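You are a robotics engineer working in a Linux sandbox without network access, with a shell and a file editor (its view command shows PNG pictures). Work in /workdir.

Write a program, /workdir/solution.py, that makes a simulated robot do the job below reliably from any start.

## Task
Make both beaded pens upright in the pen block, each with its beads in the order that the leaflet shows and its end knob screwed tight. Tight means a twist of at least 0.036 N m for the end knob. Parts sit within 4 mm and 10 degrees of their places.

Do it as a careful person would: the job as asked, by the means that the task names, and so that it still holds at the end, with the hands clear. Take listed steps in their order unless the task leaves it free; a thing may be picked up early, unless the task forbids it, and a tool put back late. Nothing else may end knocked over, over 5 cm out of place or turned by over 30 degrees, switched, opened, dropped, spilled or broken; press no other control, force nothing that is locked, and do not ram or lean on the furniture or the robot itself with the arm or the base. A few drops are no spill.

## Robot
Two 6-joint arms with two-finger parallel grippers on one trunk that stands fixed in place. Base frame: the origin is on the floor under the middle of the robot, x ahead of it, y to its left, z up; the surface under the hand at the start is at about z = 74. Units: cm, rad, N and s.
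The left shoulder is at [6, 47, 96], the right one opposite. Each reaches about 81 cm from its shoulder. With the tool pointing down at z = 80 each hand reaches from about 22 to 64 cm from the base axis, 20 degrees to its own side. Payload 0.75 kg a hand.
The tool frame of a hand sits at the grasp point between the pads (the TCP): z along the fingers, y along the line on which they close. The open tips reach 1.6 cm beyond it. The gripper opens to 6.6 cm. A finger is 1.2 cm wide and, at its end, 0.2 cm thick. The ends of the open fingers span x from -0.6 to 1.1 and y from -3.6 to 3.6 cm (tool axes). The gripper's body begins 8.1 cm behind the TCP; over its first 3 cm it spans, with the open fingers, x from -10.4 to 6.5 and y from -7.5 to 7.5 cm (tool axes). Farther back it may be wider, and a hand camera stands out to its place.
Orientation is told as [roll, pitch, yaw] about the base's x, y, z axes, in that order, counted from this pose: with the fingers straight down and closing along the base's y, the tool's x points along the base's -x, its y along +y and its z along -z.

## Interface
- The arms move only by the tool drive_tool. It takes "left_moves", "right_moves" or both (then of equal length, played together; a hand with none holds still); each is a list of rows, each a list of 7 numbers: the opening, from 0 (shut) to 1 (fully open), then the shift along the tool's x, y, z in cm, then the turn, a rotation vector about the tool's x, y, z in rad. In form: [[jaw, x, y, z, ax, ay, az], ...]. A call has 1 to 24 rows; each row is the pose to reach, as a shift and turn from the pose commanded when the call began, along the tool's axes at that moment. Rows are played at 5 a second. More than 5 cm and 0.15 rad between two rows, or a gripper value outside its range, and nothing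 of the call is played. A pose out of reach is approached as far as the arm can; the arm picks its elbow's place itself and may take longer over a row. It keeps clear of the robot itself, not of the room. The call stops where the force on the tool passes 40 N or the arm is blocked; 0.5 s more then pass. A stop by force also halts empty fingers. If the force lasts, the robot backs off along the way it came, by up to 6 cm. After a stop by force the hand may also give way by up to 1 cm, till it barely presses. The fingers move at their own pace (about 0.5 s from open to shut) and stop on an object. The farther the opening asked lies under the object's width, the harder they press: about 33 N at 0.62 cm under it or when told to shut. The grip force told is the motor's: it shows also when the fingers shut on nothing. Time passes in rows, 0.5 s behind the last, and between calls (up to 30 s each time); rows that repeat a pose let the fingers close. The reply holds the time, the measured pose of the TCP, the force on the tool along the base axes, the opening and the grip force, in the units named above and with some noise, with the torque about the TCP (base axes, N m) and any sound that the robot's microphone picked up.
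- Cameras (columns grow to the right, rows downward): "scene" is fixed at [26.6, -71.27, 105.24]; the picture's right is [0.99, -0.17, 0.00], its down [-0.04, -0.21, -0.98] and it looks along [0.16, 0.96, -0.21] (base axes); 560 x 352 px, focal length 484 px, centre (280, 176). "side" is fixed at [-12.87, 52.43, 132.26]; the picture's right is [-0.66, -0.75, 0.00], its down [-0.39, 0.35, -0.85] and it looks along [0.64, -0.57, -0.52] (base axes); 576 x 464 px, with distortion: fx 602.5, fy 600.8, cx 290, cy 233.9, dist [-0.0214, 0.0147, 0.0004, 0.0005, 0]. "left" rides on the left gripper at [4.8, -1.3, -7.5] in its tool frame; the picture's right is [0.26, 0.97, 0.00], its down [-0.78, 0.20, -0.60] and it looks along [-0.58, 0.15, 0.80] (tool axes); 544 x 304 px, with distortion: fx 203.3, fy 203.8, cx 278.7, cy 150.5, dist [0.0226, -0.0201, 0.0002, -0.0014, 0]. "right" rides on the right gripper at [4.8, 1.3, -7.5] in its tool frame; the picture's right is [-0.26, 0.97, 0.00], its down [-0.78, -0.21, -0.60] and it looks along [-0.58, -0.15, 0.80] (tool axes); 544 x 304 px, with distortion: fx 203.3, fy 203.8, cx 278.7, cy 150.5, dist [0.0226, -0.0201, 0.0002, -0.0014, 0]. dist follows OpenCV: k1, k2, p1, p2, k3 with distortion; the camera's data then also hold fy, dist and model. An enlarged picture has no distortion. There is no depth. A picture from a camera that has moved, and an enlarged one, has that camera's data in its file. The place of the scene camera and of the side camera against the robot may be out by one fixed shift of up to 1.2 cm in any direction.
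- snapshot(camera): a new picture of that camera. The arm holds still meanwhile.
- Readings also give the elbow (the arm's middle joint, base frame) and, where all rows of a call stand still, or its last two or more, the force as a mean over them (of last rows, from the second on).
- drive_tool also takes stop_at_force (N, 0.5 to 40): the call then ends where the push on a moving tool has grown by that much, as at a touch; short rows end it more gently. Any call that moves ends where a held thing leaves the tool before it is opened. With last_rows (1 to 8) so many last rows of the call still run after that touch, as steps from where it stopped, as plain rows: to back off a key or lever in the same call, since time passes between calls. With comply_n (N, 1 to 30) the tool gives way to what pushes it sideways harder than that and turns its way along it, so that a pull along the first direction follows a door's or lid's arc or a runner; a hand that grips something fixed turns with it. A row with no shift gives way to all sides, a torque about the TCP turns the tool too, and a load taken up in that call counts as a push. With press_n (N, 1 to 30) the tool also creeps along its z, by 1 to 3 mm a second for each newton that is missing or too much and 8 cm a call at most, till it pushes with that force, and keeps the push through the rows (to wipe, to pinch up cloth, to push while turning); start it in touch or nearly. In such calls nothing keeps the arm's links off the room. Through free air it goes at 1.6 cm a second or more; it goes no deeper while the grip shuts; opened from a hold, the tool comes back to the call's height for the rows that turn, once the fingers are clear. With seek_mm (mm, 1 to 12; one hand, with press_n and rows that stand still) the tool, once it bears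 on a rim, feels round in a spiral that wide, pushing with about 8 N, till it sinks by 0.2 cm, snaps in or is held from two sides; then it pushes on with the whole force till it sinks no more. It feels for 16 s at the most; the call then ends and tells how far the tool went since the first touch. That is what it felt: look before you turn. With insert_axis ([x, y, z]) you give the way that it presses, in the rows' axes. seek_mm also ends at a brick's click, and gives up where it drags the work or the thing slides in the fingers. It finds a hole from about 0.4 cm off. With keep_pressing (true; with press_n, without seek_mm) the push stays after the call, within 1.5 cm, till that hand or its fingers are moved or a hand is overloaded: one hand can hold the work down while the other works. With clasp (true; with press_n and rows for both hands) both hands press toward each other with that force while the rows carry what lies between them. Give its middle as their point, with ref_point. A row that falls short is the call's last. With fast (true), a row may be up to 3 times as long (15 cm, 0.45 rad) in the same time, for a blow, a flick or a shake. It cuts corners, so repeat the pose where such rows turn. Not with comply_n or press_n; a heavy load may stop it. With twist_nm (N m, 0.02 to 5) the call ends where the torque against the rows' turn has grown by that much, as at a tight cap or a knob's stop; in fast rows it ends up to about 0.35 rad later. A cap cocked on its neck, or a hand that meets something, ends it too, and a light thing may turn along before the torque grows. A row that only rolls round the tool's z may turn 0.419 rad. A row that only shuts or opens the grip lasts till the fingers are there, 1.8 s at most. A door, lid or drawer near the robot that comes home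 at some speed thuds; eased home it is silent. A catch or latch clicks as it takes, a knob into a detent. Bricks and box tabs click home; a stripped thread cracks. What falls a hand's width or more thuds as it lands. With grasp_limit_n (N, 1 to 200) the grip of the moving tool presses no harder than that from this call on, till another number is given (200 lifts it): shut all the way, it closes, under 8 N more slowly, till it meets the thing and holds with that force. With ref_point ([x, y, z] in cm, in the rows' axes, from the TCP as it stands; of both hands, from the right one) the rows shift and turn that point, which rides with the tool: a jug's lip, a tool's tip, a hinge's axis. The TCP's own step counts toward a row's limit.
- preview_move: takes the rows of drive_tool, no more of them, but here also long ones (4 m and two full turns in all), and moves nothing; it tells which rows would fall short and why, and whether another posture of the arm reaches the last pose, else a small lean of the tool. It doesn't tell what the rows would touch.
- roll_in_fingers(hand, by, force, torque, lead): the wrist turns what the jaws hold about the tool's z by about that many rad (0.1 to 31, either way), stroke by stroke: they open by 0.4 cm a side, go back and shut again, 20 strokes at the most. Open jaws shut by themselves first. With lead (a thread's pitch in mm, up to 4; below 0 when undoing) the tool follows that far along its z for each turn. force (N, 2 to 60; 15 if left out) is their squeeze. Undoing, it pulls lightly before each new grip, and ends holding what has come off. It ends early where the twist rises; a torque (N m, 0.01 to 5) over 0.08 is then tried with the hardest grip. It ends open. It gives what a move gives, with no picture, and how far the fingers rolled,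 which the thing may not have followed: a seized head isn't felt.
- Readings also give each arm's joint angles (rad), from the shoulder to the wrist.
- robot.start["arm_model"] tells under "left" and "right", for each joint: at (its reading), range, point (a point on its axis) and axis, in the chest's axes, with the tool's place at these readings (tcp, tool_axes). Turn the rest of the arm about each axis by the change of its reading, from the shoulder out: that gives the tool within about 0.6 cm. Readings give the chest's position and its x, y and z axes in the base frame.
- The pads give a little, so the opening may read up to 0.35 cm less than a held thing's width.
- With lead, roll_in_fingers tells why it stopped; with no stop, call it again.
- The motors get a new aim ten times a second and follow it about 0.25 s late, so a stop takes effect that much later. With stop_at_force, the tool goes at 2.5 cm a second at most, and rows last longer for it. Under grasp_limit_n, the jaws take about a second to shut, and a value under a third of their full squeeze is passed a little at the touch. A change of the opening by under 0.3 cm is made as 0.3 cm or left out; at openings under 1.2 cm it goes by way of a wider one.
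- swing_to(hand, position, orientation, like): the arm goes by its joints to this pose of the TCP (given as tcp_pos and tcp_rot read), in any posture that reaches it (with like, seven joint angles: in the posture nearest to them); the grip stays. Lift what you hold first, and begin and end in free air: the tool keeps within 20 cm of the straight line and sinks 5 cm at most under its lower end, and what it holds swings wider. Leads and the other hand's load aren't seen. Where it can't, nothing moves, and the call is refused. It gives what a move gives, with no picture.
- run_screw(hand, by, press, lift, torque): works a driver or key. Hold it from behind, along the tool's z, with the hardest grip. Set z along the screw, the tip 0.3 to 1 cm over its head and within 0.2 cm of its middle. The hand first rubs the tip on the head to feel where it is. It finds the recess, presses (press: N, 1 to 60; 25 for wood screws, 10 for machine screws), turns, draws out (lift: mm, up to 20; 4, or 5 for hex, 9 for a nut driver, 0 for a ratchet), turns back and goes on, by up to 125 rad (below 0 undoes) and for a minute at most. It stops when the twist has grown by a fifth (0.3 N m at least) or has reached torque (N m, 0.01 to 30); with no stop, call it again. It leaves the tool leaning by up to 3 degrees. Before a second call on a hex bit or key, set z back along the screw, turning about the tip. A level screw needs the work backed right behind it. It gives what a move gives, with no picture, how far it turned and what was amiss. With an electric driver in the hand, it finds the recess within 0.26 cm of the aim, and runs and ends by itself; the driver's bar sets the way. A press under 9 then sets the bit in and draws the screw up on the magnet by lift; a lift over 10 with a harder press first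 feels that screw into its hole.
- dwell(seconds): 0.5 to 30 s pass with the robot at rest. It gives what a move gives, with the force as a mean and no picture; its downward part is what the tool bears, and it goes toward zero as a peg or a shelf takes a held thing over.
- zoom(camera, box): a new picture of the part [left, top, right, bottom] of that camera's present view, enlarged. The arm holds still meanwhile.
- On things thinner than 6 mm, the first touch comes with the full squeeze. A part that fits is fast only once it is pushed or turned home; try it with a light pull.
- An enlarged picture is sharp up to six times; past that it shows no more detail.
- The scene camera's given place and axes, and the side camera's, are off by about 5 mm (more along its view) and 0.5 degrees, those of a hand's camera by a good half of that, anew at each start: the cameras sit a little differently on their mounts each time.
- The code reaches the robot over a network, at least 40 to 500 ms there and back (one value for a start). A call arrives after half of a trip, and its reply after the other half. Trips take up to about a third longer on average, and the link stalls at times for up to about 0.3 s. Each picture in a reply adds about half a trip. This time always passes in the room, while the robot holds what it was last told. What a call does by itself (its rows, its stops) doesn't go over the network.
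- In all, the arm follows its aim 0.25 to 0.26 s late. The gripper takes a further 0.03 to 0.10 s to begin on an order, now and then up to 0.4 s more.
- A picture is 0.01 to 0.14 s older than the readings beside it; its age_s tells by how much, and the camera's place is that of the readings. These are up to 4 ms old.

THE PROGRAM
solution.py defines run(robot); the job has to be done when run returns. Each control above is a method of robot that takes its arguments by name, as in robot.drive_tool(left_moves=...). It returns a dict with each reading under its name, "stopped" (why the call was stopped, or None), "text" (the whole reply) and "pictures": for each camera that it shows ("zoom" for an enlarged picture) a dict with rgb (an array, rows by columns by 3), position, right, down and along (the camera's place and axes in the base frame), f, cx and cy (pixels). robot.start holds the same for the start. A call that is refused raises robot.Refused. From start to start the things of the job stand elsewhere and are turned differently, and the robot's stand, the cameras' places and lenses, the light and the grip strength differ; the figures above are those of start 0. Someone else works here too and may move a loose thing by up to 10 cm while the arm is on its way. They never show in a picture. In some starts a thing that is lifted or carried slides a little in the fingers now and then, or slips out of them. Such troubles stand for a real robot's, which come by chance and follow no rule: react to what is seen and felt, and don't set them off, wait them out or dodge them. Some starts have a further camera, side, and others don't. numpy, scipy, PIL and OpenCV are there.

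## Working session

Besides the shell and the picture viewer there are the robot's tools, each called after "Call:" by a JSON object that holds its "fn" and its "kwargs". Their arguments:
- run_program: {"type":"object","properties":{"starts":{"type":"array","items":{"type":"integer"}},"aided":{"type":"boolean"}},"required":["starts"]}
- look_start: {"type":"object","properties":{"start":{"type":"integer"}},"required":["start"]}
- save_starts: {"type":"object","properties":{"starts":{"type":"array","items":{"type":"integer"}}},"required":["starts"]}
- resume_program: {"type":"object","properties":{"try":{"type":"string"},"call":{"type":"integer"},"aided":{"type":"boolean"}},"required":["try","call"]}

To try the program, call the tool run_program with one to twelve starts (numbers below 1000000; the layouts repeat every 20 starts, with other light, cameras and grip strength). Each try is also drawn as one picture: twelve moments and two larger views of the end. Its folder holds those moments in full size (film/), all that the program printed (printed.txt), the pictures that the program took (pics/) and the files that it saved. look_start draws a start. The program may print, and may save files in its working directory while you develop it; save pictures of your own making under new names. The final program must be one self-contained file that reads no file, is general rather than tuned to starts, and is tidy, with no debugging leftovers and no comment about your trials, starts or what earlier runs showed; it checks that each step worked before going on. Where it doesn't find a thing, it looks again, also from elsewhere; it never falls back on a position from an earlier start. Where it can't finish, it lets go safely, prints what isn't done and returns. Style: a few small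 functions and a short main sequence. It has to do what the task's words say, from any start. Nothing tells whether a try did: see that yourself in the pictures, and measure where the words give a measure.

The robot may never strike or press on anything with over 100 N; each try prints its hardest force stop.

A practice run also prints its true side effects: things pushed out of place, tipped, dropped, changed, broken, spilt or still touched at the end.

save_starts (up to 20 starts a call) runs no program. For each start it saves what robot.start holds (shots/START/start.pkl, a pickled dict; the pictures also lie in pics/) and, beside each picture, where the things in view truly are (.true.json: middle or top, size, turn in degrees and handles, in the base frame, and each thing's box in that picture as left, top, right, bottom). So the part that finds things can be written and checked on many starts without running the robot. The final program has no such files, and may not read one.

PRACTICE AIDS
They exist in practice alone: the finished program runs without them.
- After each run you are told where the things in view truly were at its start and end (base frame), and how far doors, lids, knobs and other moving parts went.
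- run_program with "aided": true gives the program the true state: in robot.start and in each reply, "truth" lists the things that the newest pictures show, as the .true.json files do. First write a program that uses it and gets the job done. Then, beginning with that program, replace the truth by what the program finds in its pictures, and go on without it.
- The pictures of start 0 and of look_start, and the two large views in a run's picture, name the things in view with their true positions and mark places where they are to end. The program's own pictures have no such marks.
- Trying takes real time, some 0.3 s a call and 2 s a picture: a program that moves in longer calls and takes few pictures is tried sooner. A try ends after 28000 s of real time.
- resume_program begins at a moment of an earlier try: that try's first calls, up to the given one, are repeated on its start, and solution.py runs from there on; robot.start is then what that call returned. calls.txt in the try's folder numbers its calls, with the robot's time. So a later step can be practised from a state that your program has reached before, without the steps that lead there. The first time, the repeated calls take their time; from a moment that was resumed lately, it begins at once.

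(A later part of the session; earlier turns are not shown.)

```bash
cd /workdir; cat dev/plan.py dev/log.py; cat dev/k.py dev/ed.py
```

```text
# ---------------------------------------------------------------- the things of the job

# The beads of each pen from the barrel up, as the leaflet shows them.
LEAFLET = {'pink': ['purple', 'gold', 'white', 'green', 'red'], 'teal': ['yellow', 'blue', 'orange', 'gold', 'pink']}
BLOCK_TOP, PEN_END, COLLAR, SUNK = 77.8, 8.15, .5, 3.2


class Thing:
    """A bead or a knob, with its centre and its axes, z along the bore."""

    def __init__(self, name, centre, axes=np.eye(3)):
        self.name, self.centre, self.axes = name, centre, axes

    def __str__(self):
        return 'knob' if self.name == 'knob' else f'{self.name} bead'

    def shape(self):
        return BEADS[self.name]

    def point(self, z):
        return self.centre + z * self.axes[:, 2]

    def pieces(self):
        """The corners of its convex pieces, in its own frame."""
        return [BEADS[self.name][0][0]]

    def footprint(self, margin=0.0):
        """How high it stands at each place of the table; 0 where it is not."""
        heights = np.zeros(CELLS.shape[:2], np.float32)
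        for corners in sorted((self.centre + c @ self.axes.T for c in self.pieces()), key=lambda c: c[:, 2].max()):
            cv2.fillConvexPoly(heights, cv2.convexHull(np.stack(cell(corners)[::-1], 1).astype(np.int32)), corners[:, 2].max())
        return cv2.dilate(heights, disc(margin))


class Block(Thing):
    def pieces(self):
        return [lattice([-7, 7], [-3.3, 3.3], [-3.8, 0])]

    def hole(self, pen):
        return self.centre + (4 if pen.name == 'pink' else -4) * self.axes[:, 0]

    def stand(self, pen):
        return self.hole(pen) + (PEN_END - SUNK) * UP


class Pen(Thing):
    """A pen, with z toward the end of its rod."""

    def __init__(self, name, centre, axes=np.eye(3), beads=()):
        super().__init__(name, centre, axes)
        self.beads, self.standing, self.closed = list(beads), False, False

    def __str__(self):
        return f'{self.name} pen'

    def shape(self):
        low = SUNK - PEN_END if self.standing else -6.85
        barrel = [(lathe([(.56, a), (.56, b)], 16), self.name, weight, 0) for a, b, weight in ((low, -.1, 1), (low, low + 1, .5), (-1.1, -.1, .5))]
        return barrel + [(lathe([(.15, .6), (.15, 3)], 12), None, .3, 0)] * (not self.beads)

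    def seat(self, count):
        """How far along the pen the bead of some number sits."""
        return COLLAR + 2 * sum(HALF[name] for name in LEAFLET[self.name][:count]) + HALF[LEAFLET[self.name][count]]

    def pieces(self):
        shaft = [lathe([(.6 if z < 0 else .3, z), (.6 if z < 0 else .3, z + 1.63)], 8) for z in np.linspace(-PEN_END, PEN_END, 11)[:-1]]
        beads = [BEADS[name][0][0] + self.seat(k) * UP for k, name in enumerate(self.beads)]
        return shaft + beads + [KNOB[0][0] + 8.3 * UP] * self.closed


# ---------------------------------------------------------------- room to move

def hand_balls(opening):
    """Balls that fill a hand: x, y, z and radius in the tool's frame."""
    depth, across, side = lattice(np.arange(0, 8.6, .6), np.linspace(0, 1, 5), [-1, 1]).T
    flare = np.minimum(depth, 7.2)
    radius = .125 + .16 * flare
    low, high = -.2 - .4 * flare + radius, .85 + .36 * flare - radius
    fingers = np.stack([low + across * (high - low), side * (opening / 2 + radius), 1.58 - depth, radius - .1 * (depth < 2)], 1)
    return np.vstack([fingers, lattice([-1.5, 1.5], np.linspace(-6, 6, 7), [-9.6], [2]), lattice([4.8], [-1.3, 1.3], [-8.5], [2]),
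                      lattice([-5, -8.4], [-.8, .8], [-10], [2.7]), lattice([0], [0], [-13, -16, -19, -22], [4.2])])


def arm_balls(arm, q, opening, loaded):
    """The centres of balls that fill a hand, its load and its forearm in many postures, and their radii."""
    balls = hand_balls(opening)
    if loaded and arm.held:
        balls = np.vstack([balls, [(*arm.hold[0] + arm.hold[1] @ c.mean(0), .85 * norm(c - c.mean(0), axis=1).max()) for c in arm.held.pieces()]])
    place, axes = arm.pose(q)
    wrist = place - arm.links[2] * axes[..., 2]
    forearm = wrist[:, None] + np.linspace(.2, 1, 5)[:, None] * (arm.elbow(q) - wrist)[:, None]
    return np.hstack([place[:, None] + balls[:, :3] @ axes.transpose(0, 2, 1), forearm]), np.append(balls[:, 3], [4.5] * 5)


class Room:
    """The free space above a map of heights."""
    RINGS = np.array([0, .2, .4, .8, 1.4, 2.2, 3.2, 4.4, 6, 8])

    def __init__(self, heights):
        layers = [heights - np.float32(.2)]
        for step in np.diff(self.RINGS):
            layers.append(cv2.dilate(layers[-1], disc(step)))
        self.layers = np.dstack(layers)
        self.reaches = np.r_[0, (self.RINGS[1:] + self.RINGS[:-1]) / 2].astype(np.float32)

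    def distance(self, points):
        above = points[..., 2:].astype(np.float32) - self.layers[cell(points)]
        return np.where(above[..., 0] < 0, above[..., 0], np.hypot(self.reaches, np.maximum(above, 0)).min(-1))

    def tightness(self, arm, q, opening, margin=.35, loaded=False):
        """For many postures: 0 where the arm has room to spare, 1 where it touches something."""
        points, radii = arm_balls(arm, q, opening, loaded)
        wanted = margin + np.clip(.15 * (norm(points[0] - arm.pose(q[0])[0], axis=1) - 1.5), 0, 1.6)
        return (1 - (self.distance(points) - radii) / wanted).max(1).clip(0)

    def cost(self, arm, places, axes, opening, **options):
        """How awkward or tight it is to put the tool at many poses; endless where it cannot be done."""
        q = arm.joints_for(places, axes)
        cost, good = np.full(len(q), np.inf), np.isfinite(q[:, 0])
        if good.any():
            tight = self.tightness(arm, q[good], opening, **options)
            cost[good] = np.where(tight < 1, arm.strain(q[good]) + 5 * tight ** 2, np.inf)
        return cost


def travel(room, arm, goal, rest=1):
    """Moves an arm to some joint readings, by way of raised poses where the direct way is not clear."""
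    def ways_out(q):
        place, axes = arm.pose(q)
        inward = unit((arm.shoulder - place) * [1, 1, 0])
        vias = arm.joints_for(place + lattice([0, 5, 11, 18], [0, 8]) @ [UP, inward], axes)
        return np.vstack([q, vias[1:][np.isfinite(vias[1:, 0])]])

    def legs(starts, ends):
        path = starts[:, None, None] + np.linspace(0, 1, 17)[:, None] * (ends[None] - starts[:, None])[:, :, None]
        tight = room.tightness(arm, path.reshape(-1, 6), max(arm.opening, arm.width), 2.5, True).reshape(path.shape[:3])
        length = norm(np.diff(arm.pose(path)[0], axis=2), axis=3).sum(2) + 5 * np.abs(path[:, :, -1] - path[:, :, 0]).max(2)
        return length * (1 + 15 * (tight ** 2).mean(2)) + 1000 * (tight.max(2) - limit).clip(0) + 1e4 * (tight.max(2) > max(limit, 1))

    limit = max(.6, room.tightness(arm, np.array([arm.q, goal]), max(arm.opening, arm.width), 2.5, True).max() + .03)
    outs, ins = ways_out(arm.q), ways_out(goal)
    total = legs(outs[:1], outs).T + legs(outs, ins) + legs(ins, ins[:1]).T
    i, j = np.unravel_index(total.argmin(), total.shape)
    if not total[i, j] < 1e4:
        raise Trouble(f'the {arm.name} arm has no clear way')
    arm.follow([outs[i]] * 2 * int(i > 0) + [ins[j]] * 2 * int(j > 0) + [goal], rest=rest)


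HEADINGS = np.arange(36) * np.pi / 18


def attitudes(headings, leans):
    heading, lean = lattice(headings, leans).T
    return attitude(heading, lean), lean


def alike(rays, others):
    """How little some lines of sight add to others: most if they run together, least if they cross from above."""
    return 12 * (.75 - np.arccos((rays @ others.T).clip(-1, 1))).clip(0) ** 2 + 2 * np.cos(bearing(rays)[:, None] - bearing(others)) ** 2


def peek(room, arm, point, radius, others=(), slope=.5):
    """An enlarged picture of a point from a clear place, some way off the vertical and apart from other cameras' places."""
    axes = np.tile(attitudes(HEADINGS, np.arange(-.3, 1.3, .15))[0], (2, 1, 1))
    back = np.repeat([0, 6], len(axes) // 2) + 4.5 + 1.5 * radius
    places = point - np.einsum('nij,nj->ni', axes, np.stack([3.7 - .25 * back, np.full(len(back), -3 * arm.side), back], 1))
    rays = unit(places + axes @ arm.mount[0] - point)
    sight = room.distance(point + np.arange(2.5, 12)[:, None] * rays[:, None]).min(1)
    cost = (room.cost(arm, places, axes, max(arm.opening, arm.width), margin=2, loaded=True) + .15 * back + 4 * (np.arccos(rays[:, 2]) - slope) ** 2
            + 15 * (1.1 - sight).clip(0) + .3 * np.nan_to_num(np.abs(arm.joints_for(places, axes) - arm.q).max(1)))
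    if len(others):
        cost += alike(rays, unit(np.array(others) - point)).sum(1)
    elif np.isfinite(cost).any():
        cost += .9 * (alike(rays, rays) + cost).min(1)
    if not np.isfinite(cost.min()):
        raise Trouble(f'the {arm.name} arm cannot look at {point.round(1)}')
    travel(room, arm, arm.joints_for(places[cost.argmin()], axes[cost.argmin()]), rest=3)
    return arm.look(point, radius)


# ---------------------------------------------------------------- the bench

# x, y (toward the arm's own side), z, heading (toward the other side), lean
LOOKOUTS = [(30, 16, 104, .0, .0), (30, 22, 98, -.7, .1), (40, 22, 104, -.3, -.15), (45, 20, 93, .3, .55), (42, 14, 104, 1.3, .0),
            (42, 6, 92, .9, .5), (36, 2, 100, .1, .25), (34, -4, 94, .7, .6), (28, 0, 104, .9, .1), (27, 6, 92, -.2, .3),
            (27, 14, 90, .8, .75), (24, 14, 102, .4, -.1)]
PARK = (24, 36, 104, .3, 0)


class Bench:
    """The two arms and what stands on the table."""

    def __init__(self, robot):
        self.arms = []
        self.arms += [Arm(robot, name, self.arms) for name in ('left', 'right')]
        self.fixed = np.where(CELLS[..., 0] < 17.4, 84.5, TABLE).astype(np.float32)     # at first, the robot's own body
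        self.things, self.pens, self.loose, self.block, self.mat = [], [], [], None, None
        self.holder = None      # the arm that holds a pen still for the other

    def room(self, without=(), more=()):
        absent = [*without, *(arm.held for arm in self.arms)]
        maps = [self.fixed] + [thing.footprint() for thing in [*self.things, *more] if thing not in absent]
        if self.holder:
            maps.append(np.zeros_like(self.fixed))
            points, radii = arm_balls(self.holder, self.holder.q[None], self.holder.width, True)
            for point, radius in sorted(zip(points[0], radii), key=lambda b: b[0][2] + b[1]):
                cv2.circle(maps[-1], [int(i) for i in cell(point)[::-1]], int(radius / CELL), point[2] + radius, -1)
        return Room(np.maximum.reduce(maps))

    def next_part(self, pen):
        name = (LEAFLET[pen.name] + ['knob'])[len(pen.beads)]
        return next(part for part in self.loose if part.name == name)

    def used_up(self, part):
        self.things.remove(part)
        self.loose.remove(part)

    def finished_pens(self):
        return [Pen(pen.name, self.block.stand(pen), beads=LEAFLET[pen.name]) for pen in self.pens]

    def move_block(self, centre, axes):
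        self.block.centre, self.block.axes = centre, axes @ about(2, np.pi * (axes[:, 0] @ self.block.axes[:, 0] < 0))
        for pen in self.pens:
            if pen.standing:
                pen.centre, pen.axes = self.block.stand(pen), np.eye(3)

    def lookout(self, arm, x, y, z, heading, lean):
        return arm.joints_for(np.array([x, arm.side * y, z], float), attitude(-arm.side * heading, lean))

    def park(self, *arms):
        for arm in arms:
            if np.abs(arm.q - self.lookout(arm, *PARK)).max() > .1:
                travel(self.room(), arm, self.lookout(arm, *PARK))

    def use(self, arm):
        """Gets the other arm out of the way, unless it holds a pen for this one."""
        self.park(*(other for other in self.arms if other not in (arm, self.holder)))
        return arm

    def survey(self):
        """Pictures of the table from all the lookouts that are clear."""
        views, room = [], self.room()
        for arm in self.arms:
            for x, y, z, heading, lean in LOOKOUTS:
                for q in (self.lookout(arm, x, y, z + lift, heading, lean) for lift in (0, 8)):
                    if np.isfinite(q[0]) and room.tightness(arm, q[None], arm.opening, 2.5)[0] < .3:
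                        travel(room, self.use(arm), q, rest=3)
                        views.append(arm.look())
                        break
        return views

    def find_block(self, views):
        score, centre, axes = find_oblong(coloured(views, 'white', BLOCK_TOP - .1), 14, 6.6, (-4, 4))
        if score < .3:
            raise Trouble('the pen block is not to be seen')
        return np.append(centre, BLOCK_TOP), axes @ about(2, np.pi * (axes[1, 0] < 0))

    def find_pen(self, views, name):
        """A pen that lies on its rest or on the table, taken to point away from the robot."""
        score, barrel, axes, z = max(((*find_oblong(coloured(views, name, z), 6.7, 1.0), z) for z in (TABLE + 2.2, TABLE + .6)), key=lambda f: f[0])
        if score < .4:
            raise Trouble(f'the {name} pen is not to be seen')
        axes = axes @ about(2, np.pi * (axes[0, 0] < 0)) @ about(1, -np.pi / 2)
        return np.append(barrel, z) + 3.5 * axes[:, 2], axes

    def find_loose(self, views, name, apart_from):
        taken = np.maximum.reduce([thing.footprint(.3 if thing is self.block else .7) for thing in apart_from])
        return find_spots(views, name, (taken == 0) & (XS[:, None] > self.front) & (self.fixed < TABLE + 3), self.mat)

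    def take_stock(self, views, points):
        """Finds the things of the job, and maps all else."""
        ground = mosaic(views, TABLE)
        tint = np.log(ground[..., ::2] + 10) - np.log(ground[..., 1:2] + 10)
        middle = (slice(*np.searchsorted(XS, [32, 60])), slice(*np.searchsorted(YS, [-10, 20])))
        self.mat = (np.abs(tint - np.median(tint[middle], (0, 1))).max(2) < .06).astype(np.float32)
        self.front = XS[np.argmax(self.mat[:, middle[1]].mean(1) > .6)]
        self.block = Block('block', *self.find_block(views))
        self.pens = [Pen(name, *self.find_pen(views, name)) for name in LEAFLET]
        self.things = [self.block, *self.pens]
        self.fixed = np.maximum(self.fixed, slopes(points[points[:, 2] > TABLE + 4.5]))
        for name in 'purple green red blue pink orange yellow gold gold white knob knob'.split():
            spots = self.find_loose(views, name, self.things)
            self.loose.append(Thing(name, spots[0] if spots else np.array([XS[0], 0, TABLE])))
            self.things.append(self.loose[-1])
        self.map_rest(views, ground)

    def map_rest(self, views, ground):
        """Adds to the fixed heights the bead board with its pegs, and whatever else stands up from the table."""
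        wood = coloured(views, 'wood', BOARD)
        _, centre, axes = find_oblong(wood, 25, 10.4)
        local = np.abs((CELLS - centre) @ axes[:2, :2])
        pegs = np.min([norm(local - (along, 2.6), axis=2) for along in (0, 5, 10)], 0) < .25
        near = np.maximum.reduce([thing.footprint(4 if thing in self.pens else 2) for thing in self.things]) > 0
        hull = np.where(near | (local < (14, 6.7)).all(2) | (XS[:, None] < self.front + 1.5), TABLE, carve(views, ground))
        low = np.where((local < (12.5, 5.2)).all(2) | (cv2.erode(wood, disc(.4)) > .6) & (XS[:, None] > self.front), BOARD + .9 * pegs, TABLE)
        self.fixed = np.maximum.reduce([self.fixed, hull, low]).astype(np.float32)

# ======== development harness (not part of the final program)
import pickle, time, traceback
np.set_printoptions(precision=2,suppress=True,linewidth=200)
class Rec:
    def __init__(s,r,n=0): s.r,s.n,s.start,s.Refused,s.t=r,n,r.start,r.Refused,0
    def __getattr__(s,k):
        f=getattr(s.r,k)
        def g(**kw):
            s.n+=1;r=f(**kw);s.t=r.get('time',s.t)
            for key in r:
                if ('sound' in key or 'heard' in key) and r[key]: P('SOUND',r[key])
            if r.get('stopped'): P('STOP',r['stopped'])
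            if 'truth' in r and 'pictures' in r and r['pictures']: TRUTH[:]=r['truth']
            return r
        return g
TRUTH=[];ROBOT=[None];OUT=open('log.txt','w');SHOWN=[];KEEP=[]
def P(*a): print(f'{ROBOT[0].n:4d}',*a,file=OUT,flush=True)
class Pk(pickle.Pickler):
    def persistent_id(s,o):
        if isinstance(o,Rec): return 'robot'
        if isinstance(o,type) and globals().get(o.__name__) is o and o.__module__==__name__: return 'class '+o.__name__
def save(name,state):
    with open(f'ck_{name}.pkl','wb') as f: Pk(f,2).dump((ROBOT[0].n,state))
def load(robot,path):
    class U(pickle.Unpickler):
        def persistent_load(s,k): return robot if k=='robot' else globals()[k[6:]]
    robot.n,state=U(open(path,'rb')).load();return state
def dump(v): return dict(arm=v.arm.name,q=v.q,jpg=cv2.imencode('.jpg',v.rgb,[1,97])[1],matrix=v.matrix,dist=v.dist,place=v.place,axes=v.axes,f=v.f,width=v.width)
def draw(v,part,c,R):
    im=v.rgb.copy()
    for corners,colour,w,face in part:
        if face and face*R[:,2]@unit(v.place-c)<.15: continue
        for x in outlines(v.project(c+corners@R.T).astype(np.float32)[None])[0][0]: cv2.circle(im,tuple(np.clip(x*16,-1e6,1e6).astype(int).tolist()),20,(0,0,255),-1,cv2.LINE_AA,4)
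    return im
LAST=[];RECENT=[]
def hook(name,after=None,before=None):
    owner=Arm if hasattr(Arm,name) else Bench if hasattr(Bench,name) else None
    f=getattr(owner,name) if owner else globals()[name]
    def g(*a,**k):
        if before: before(*a,**k)
        r=None
        try:
            r=f(*a,**k);return r
        finally:
            if after: after(r,*a,**k)
    setattr(owner,name,g) if owner else globals().__setitem__(name,g)
def note_fit(r,views,part,c,R,*a):
    if r: LAST.append((views,part,r,c,R))
def shown(label,pose=None,part=None):
    if not LAST: return ''
    views=LAST[-1][0];views,p,(c,R,s),c0,R0=max([l for l in LAST if l[0] is views or l[0][0] is views[0] and len(l[0])==len(views)],key=lambda l:l[2][2]);LAST.clear()
    if pose is not None: c,R=pose[:2]
    p=part or p;S=scores(views,p,c,R);k=len(SHOWN);KEEP.append((k,label,[dump(v) for v in views],c0,R0,c,R))
    for v,x in zip(views,S):
        im=cv2.resize(draw(v,p,c,R),(326,182),interpolation=cv2.INTER_AREA);cv2.putText(im,f'{len(SHOWN)} {label} {x:.2f}',(3,14),0,.45,(255,0,0),1,cv2.LINE_AA);SHOWN.append(im)
    return f'#{k} {label} {c} moved {c-c0} tilt {np.degrees(np.arccos(np.clip(R[2,2],-1,1))):.0f} sc {S}'
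def flush():
    pickle.dump(KEEP,open('keep.pkl','wb'))
    for k in range(0,len(SHOWN),30):
        T=SHOWN[k:k+30]
        while len(T)%5: T.append(T[0]*0)
        cv2.imwrite(f'sheet{k//30}.jpg',np.vstack([np.hstack(T[i:i+5]) for i in range(0,len(T),5)])[...,::-1])
def info(a):
    r=a.reply;n=a.name;p,R=a.pose();return f"{n[0]} {p} lean {np.arccos(np.clip(-R[2,2],-1,1)):.2f} w {a.width} F {np.array(r[n+'_ft_force'])}"
def loose(r,views,name,c):
    s=shown(name,r,BEADS[name]);P(' ',s,'body',scores(views,BEADS[name][:1],*r))
HOLD=[None]
def held(r,arm):
    P(' ',shown('held').split(' [')[0],'hold',arm.hold[0],'was',HOLD[0][0],'turned %.1f'%np.degrees(np.arccos(min(1,arm.hold[1][:,2]@HOLD[0][1][:,2]))),'sc',SHOWNSC(),'w',arm.width)
def SHOWNSC():
    k,l,V,c0,R0,c,R=KEEP[-1];return LASTSC[0]
LASTSC=[0]
hook('fit',lambda r,*a:(note_fit(r,*a),r and LASTSC.__setitem__(0,round(max(l[2][2] for l in LAST[-2:]),2))))
hook('fit_loose',loose);hook('check_hold',held,lambda arm:(HOLD.__setitem__(0,arm.hold),LAST and P(' ',shown('fit'))))
for _n in ('examine_pen','find_hole','check_standing','hover_over_rod','check_through'): hook(_n,lambda r,*a,_n=_n:P(' ',shown(_n)))
hook('grip',lambda r,a,o,*f:o==0 and P('  grip',info(a)))
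hook('release',None,lambda a,o:P('  release',a.held,a.carried()[0],info(a)))
STEPS=[]
def sunk(r,a,point,goal,**k):
    P('  sunk',r,a.held,'n',len(STEPS),*(' '.join('%.1f'%x for x in s) +' |' for s in STEPS[-4:]),*(['end',-a.miss(point,goal)*10,'f %.1f'%a.bearing_down()]));GOAL[0]=None
GOAL=[None]
hook('sink',sunk,lambda a,p,g,**k:(STEPS.clear(),GOAL.__setitem__(0,(p,g))))
hook('shift',None,lambda a,*x,**k:GOAL[0] and STEPS.append([*-a.miss(*GOAL[0])*10,a.bearing_down()]))
def rel(t,h): return (t.carried()[0]-h.carried()[0])@h.carried()[1]
hook('hangs_on',lambda r,t,h:P('  hangs',r,rel(t,h),t.pose()[0],h.carried()[0]),lambda t,h:P('  pull',rel(t,h),t.pose()[0],h.carried()[0]))
hook('filled',lambda r,v,t:P(' ',shown('seat'),'filled %.2f'%r))
hook('pick',lambda r,b,a,t,place,*x:P('  picked',t,a.hold and a.hold[0]))
hook('roll',lambda r,a,*x,**k:'twist_nm' in k and P('  roll',r,'q5 %.2f'%a.q[5],rel(a,BENCH[0].holder),'w',a.width,'M',a.reply['left_moment'][2],a.reply['right_moment'][2]))
hook('choose_for_closing',lambda r,*a:r and P('  holder',r[0].name,r[3]))
hook('survey',lambda r,*a:P('survey',r and len(r)))
hook('recover',None,lambda *a:P('RECOVER',traceback.format_exc().strip().split('\n')[-1]))
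BENCH=[None];STEP=[0];SKIP=[0];UNTIL=[999]
_attempt=attempt
def attempt(step,bench,*things):
    STEP[0]+=1
    if STEP[0]>UNTIL[0]: raise Trouble('until')
    if STEP[0]<SKIP[0]: return
    if step is not bring_forward:
        P(f'== {STEP[0]} t={ROBOT[0].t:.0f}',step.__name__,*things);save(str(STEP[0]),bench)
    try: return _attempt(step,bench,*things)
    finally:
        if LAST: P(' ',shown('end'))
_run=run;RESUME=None
def run(robot):
    global calibrate
    robot=ROBOT[0]=Rec(robot);made=Bench.__init__
    def init(self,r):
        if RESUME:
            self.__dict__=load(robot,RESUME).__dict__;SKIP[0]=int(RESUME.split('_')[-1][:-4]);STEP[0]=12-len(self.loose)
            for a in self.arms: a.pair=self.arms
            self.survey=lambda:(self.__dict__.pop('survey'),[])[1];self.take_stock=lambda *a:self.__dict__.pop('take_stock')
        else: made(self,r)
        BENCH[0]=self
    if RESUME: calibrate=lambda *a:0
    Bench.__init__=init
    try: _run(robot)
    except Exception:
        P(traceback.format_exc());print(traceback.format_exc()[-600:])
    finally:
        P('END t=%.0f'%robot.t);flush()
# helpers to look at keep.pkl
import os;os.environ['PARTS']='core vis map plan act'
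exec(open('/workdir/dev/off.py').read())
def und(d):
    v=View.__new__(View);v.__dict__.update(d);v.cache={};v.rgb=cv2.imdecode(d['jpg'],1);return v
def keep(run):
    return {k:(label,[und(d) for d in V],c0,R0,c,R) for k,label,V,c0,R0,c,R in pickle.load(open(f'/workdir/runs/{run}/keep.pkl','rb'))}
def crop(v,im,c,r=1.2,size=400):
    p=v.project(c)[0];h=int(r*v.f/norm(c-v.place));M=np.array([[size/2/h,0,size/2-p[0]*size/2/h],[0,size/2/h,size/2-p[1]*size/2/h]])
    return cv2.warpAffine(im,M,(size,size),flags=cv2.INTER_CUBIC),M
def show(v,part,c,R,r=1.2,size=400,at=None,label=None):
    im,M=crop(v,v.rgb,c if at is None else at,r,size)
    for corners,colour,w,face in part:
        if face and face*R[:,2]@unit(v.place-c)<.15: continue
        for x in outlines(v.project(c+corners@R.T).astype(np.float32)[None])[0][0]: cv2.circle(im,tuple(np.clip((M@[*x,1])*16,-1e6,1e6).astype(int).tolist()),16,(255,0,255),-1,cv2.LINE_AA,4)
    if label: cv2.putText(im,label,(3,14),0,.45,(255,0,0),1,cv2.LINE_AA)
    return im
def grid(ims,path,cols=4):
    ims=list(ims)
    while len(ims)%cols: ims.append(ims[0]*0)
    cv2.imwrite(path,np.vstack([np.hstack(ims[i:i+cols]) for i in range(0,len(ims),cols)])[...,::-1])
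import sys
def sub(f,a,b,n=1):
    p=f'/workdir/dev/{f}.py';s=open(p).read()
    assert s.count(a)>=1,(f,a)
    assert n!=1 or s.count(a)==1,(f,a,s.count(a))
    open(p,'w').write(s.replace(a,b))
def between(f,a,z,b):
    p=f'/workdir/dev/{f}.py';s=open(p).read();i=s.index(a);j=s.index(z,i+1) if z else len(s)
    open(p,'w').write(s[:i]+b+s[j:])
```

View /workdir/runs/040_start5/film.png

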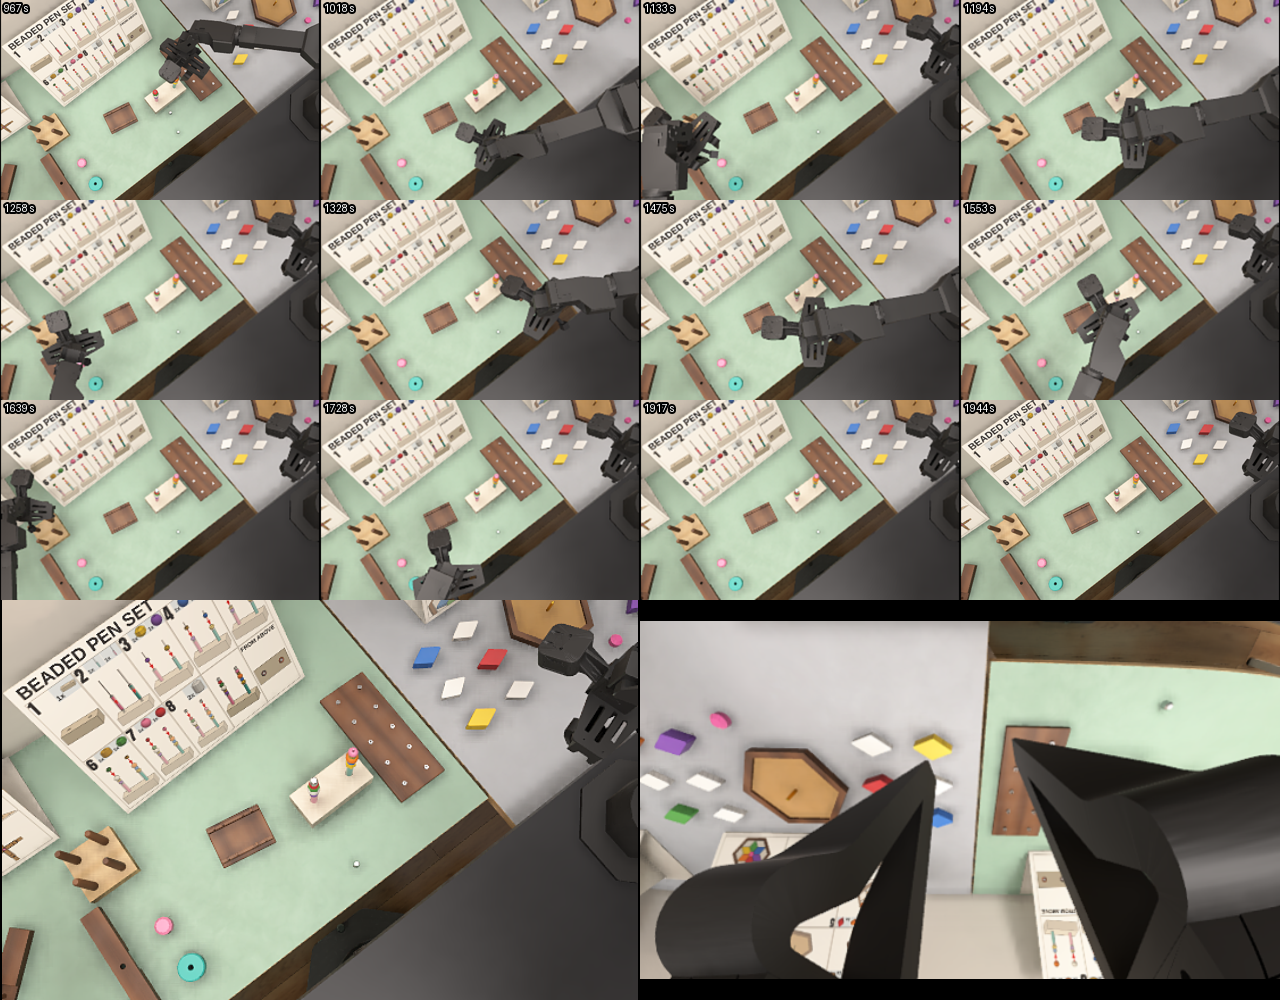

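```bash
cd /workdir; ls runs/040_start5 runs/040_start5/film | head -40; head -70 runs/040_start5/log.txt
```

```text
runs/040_start5:
calls.txt
ck_26.pkl
film
film.png
keep.pkl
log.txt
pics
printed.txt
sheet0.jpg
sheet1.jpg
solution.py

runs/040_start5/film:
00_967s.png
01_1018s.png
02_1133s.png
03_1194s.png
04_1258s.png
05_1328s.png
06_1475s.png
07_1553s.png
08_1639s.png
09_1728s.png
10_1917s.png
11_1944s.png
 536 == 26 t=0 close pink pen
 536   holder left None
 541   #0 knob [36.43 -8.33 74.73] moved [ 0.07 -0.1   0.05] tilt 0 sc [0.88 0.73] body [0.27 0.26]
 547   sunk True None n 4 -0.8 -1.1 13.8 -1.0 | -0.4 -1.0 7.9 -1.4 | 0.4 0.1 4.0 -0.9 | 0.5 0.1 2.1 -1.3 | end [ 0.83 -0.02  0.37] f -1.8
 548   grip r [35.69 -8.   76.  ] lean 0.75 w 1.15 F [-3.4 -6.9  3.8]
 549   picked knob [0.29 0.   1.47]
 558   sunk True knob n 6 0.2 -0.5 3.9 -0.3 | 0.8 0.2 3.5 -0.1 | 1.2 0.3 2.4 -0.7 | 1.7 1.1 1.6 -1.4 | end [1.66 1.64 0.56] f -1.4
 558   release knob [28.16  4.16 74.82] r [28.54  3.48 76.09] lean 0.74 w 1.15 F [2.4 1.5 2. ]
 564   #2 knob [28.2   4.18 74.79] moved [-0.    0.02  0.09] tilt 0 sc [0.79 0.78] body [0.26 0.23]
 570   sunk True None n 4 -0.4 1.3 15.6 -0.8 | -0.2 1.0 9.7 -1.1 | -0.7 0.3 4.5 -0.4 | -1.0 -0.1 2.3 -0.4 | end [-1.57 -1.81 -2.93] f -0.5
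 571   grip r [28.16  3.9  75.82] lean 0.01 w 1.21 F [-3.9 -9.   1.7]
 572   picked knob [0.29 0.   1.04]
 585   grip l [41.88 -6.21 81.34] lean 1.35 w 1.05 F [-3.8  5.1  3. ]
 585   #4 fit [42.55 -6.55 82.78] moved [-0.17  0.29  0.03] tilt 2 sc [0.88 0.8 ]
 586   #6 held hold [-1.6   0.    0.38] was [-1.57  0.    0.4 ] turned 1.9 sc 1.0 w 1.05
 591   #7 held hold [0.28 0.02 1.04] was [0.29 0.   1.04] turned 1.7 sc 0.9 w 1.21
 591   #8 hover_over_rod [42.26 -6.67 90.94] moved [-0.   -0.   -0.14] tilt 0 sc [0.8  0.76]
 597   sunk False knob n 5 1.6 1.6 16.8 -1.7 | 1.6 1.8 11.1 -2.1 | 1.7 1.0 4.4 0.1 | 1.1 0.1 4.3 1.2 | end [1.11 0.07 4.22] f 2.8
 599   pull [0.05 0.05 8.6 ] [42.14 -6.96 92.39] [42.45 -6.75 82.76]
 600   hangs False [ 0.   -0.06  8.98] [41.82 -7.3  92.94] [42.29 -6.95 82.92]
 601 STOP stopped in row 4 (right hand): the held thing left the tool; the commanded pose is now the measured one
 601 RECOVER <run_path>.Stopped: the right arm stopped: stopped in row 4 (right hand): the held thing left the tool; the commanded pose is now the measured one
 604   release pink pen [42.42 -6.81 82.86] l [41.89 -6.33 81.4 ] lean 1.35 w 1.05 F [-0.5 -0.2  0.3]
 607   #10 check_standing [42.34 -6.72 82.84] moved [-0.08  0.09 -0.02] tilt 2 sc [1.]
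 607   holder left None
 613   #11 knob [28.49  4.03 75.14] moved [ 0.14 -0.22  0.35] tilt 0 sc [0.04 0.03] body [0.02 0.02]
 663 survey 24
 667   #13 knob [ 64.36 -19.93  74.87] moved [ 0.05 -0.03 -0.05] tilt 63 sc [0.36 0.41] body [0.15 0.15]
 672   #15 knob [61.71 20.46 74.03] moved [-0.03  0.12 -0.88] tilt 0 sc [0.31 0.31] body [0.1 0.1]
 676   #17 knob [65.26 55.39 76.22] moved [-0.01 -0.14  0.05] tilt 49 sc [0.45 0.44] body [0.13 0.2 ]
 725 survey 24
 730   #19 knob [61.7  20.45 74.01] moved [ 0.3   0.05 -1.19] tilt 0 sc [0.31 0.32] body [0.11 0.1 ]
 735   #21 knob [ 64.39 -19.95  74.97] moved [-0.01 -0.04 -0.08] tilt 68 sc [0.34 0.37] body [0.15 0.13]
 740   #23 knob [65.4  55.37 76.16] moved [-0.01  0.04 -0.05] tilt 47 sc [0.47 0.48] body [0.2  0.15]
 746   sunk True None n 4 -1.2 -1.2 15.6 2.9 | -1.4 -0.2 10.6 3.1 | -0.3 1.0 3.5 3.1 | -0.3 1.4 2.2 2.1 | end [-0.74  1.28 -0.45] f 2.2
 747   grip l [64.73 55.51 77.05] lean 0.44 w 0.0 F [-8.9 -0.7  2.6]
 747   picked knob [-1.58 -0.02  0.39]
 747 RECOVER <run_path>.Trouble: the fingers did not close on the knob
 751   holder left None
 755   #25 knob [66.34 56.12 75.81] moved [-0.03  0.05  0.09] tilt 135 sc [0.41 0.46] body [0.19 0.18]
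 804 survey 24
 810   #27 knob [61.82 20.35 74.69] moved [ 0.06 -0.02 -0.14] tilt 137 sc [0.47 0.23] body [0.13 0.14]
 815   #29 knob [ 64.41 -19.95  74.94] moved [ 0.01 -0.04 -0.13] tilt 64 sc [0.34 0.39] body [0.15 0.14]
 819   #31 knob [62.12 -4.65 76.49] moved [ 0.07  0.07 -0.07] tilt 115 sc [0.29 0.47] body [0.09 0.14]
 869 survey 24
 873   #33 knob [ 64.34 -19.93  74.89] moved [ 0.05 -0.03 -0.04] tilt 61 sc [0.34 0.4 ] body [0.15 0.14]
 879   #35 knob [61.76 20.39 73.96] moved [ 0.   -0.01 -0.82] tilt 0 sc [0.33 0.29] body [0.11 0.1 ]
 884   #37 knob [61.18 -4.73 75.84] moved [-0.32 -0.06 -0.53] tilt 0 sc [0.38 0.16] body [0.07 0.07]
 888   #39 knob [ 61.17 -54.44  76.34] moved [-0.13 -0.08  0.03] tilt 0 sc [0.37 0.44] body [0.15 0.18]
 888 RECOVER <run_path>.Trouble: the knob is not to be found
 892   holder left None
 896   #41 knob [ 61.13 -54.56  76.38] moved [-0.2  -0.13  0.08] tilt 0 sc [0.41 0.35] body [0.18 0.13]
 946 survey 24
 952   #43 knob [61.72 20.4  74.02] moved [-0.15 -0.03 -1.15] tilt 0 sc [0.3  0.29] body [0.1 0.1]
 957   #45 knob [ 64.4  -19.94  74.93] moved [-0.01 -0.04 -0.12] tilt 65 sc [0.35 0.38] body [0.16 0.14]
 961   #47 knob [62.31 -4.58 76.27] moved [-0.01  0.04 -0.02] tilt 118 sc [0.34 0.45] body [0.1  0.13]
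1011 survey 24
1017   #49 knob [61.7  20.42 74.06] moved [-0.17  0.11 -1.17] tilt 0 sc [0.3  0.29] body [0.11 0.1 ]
1022   #51 knob [ 64.41 -19.94  74.94] moved [-0.01 -0.04 -0.11] tilt 66 sc [0.33 0.37] body [0.14 0.12]
1026   #53 knob [ 61.32 -54.45  76.26] moved [-0.14 -0.08  0.12] tilt 0 sc [0.36 0.42] body [0.15 0.17]
1026 RECOVER <run_path>.Trouble: the knob is not to be found
1030 END t=1944
```

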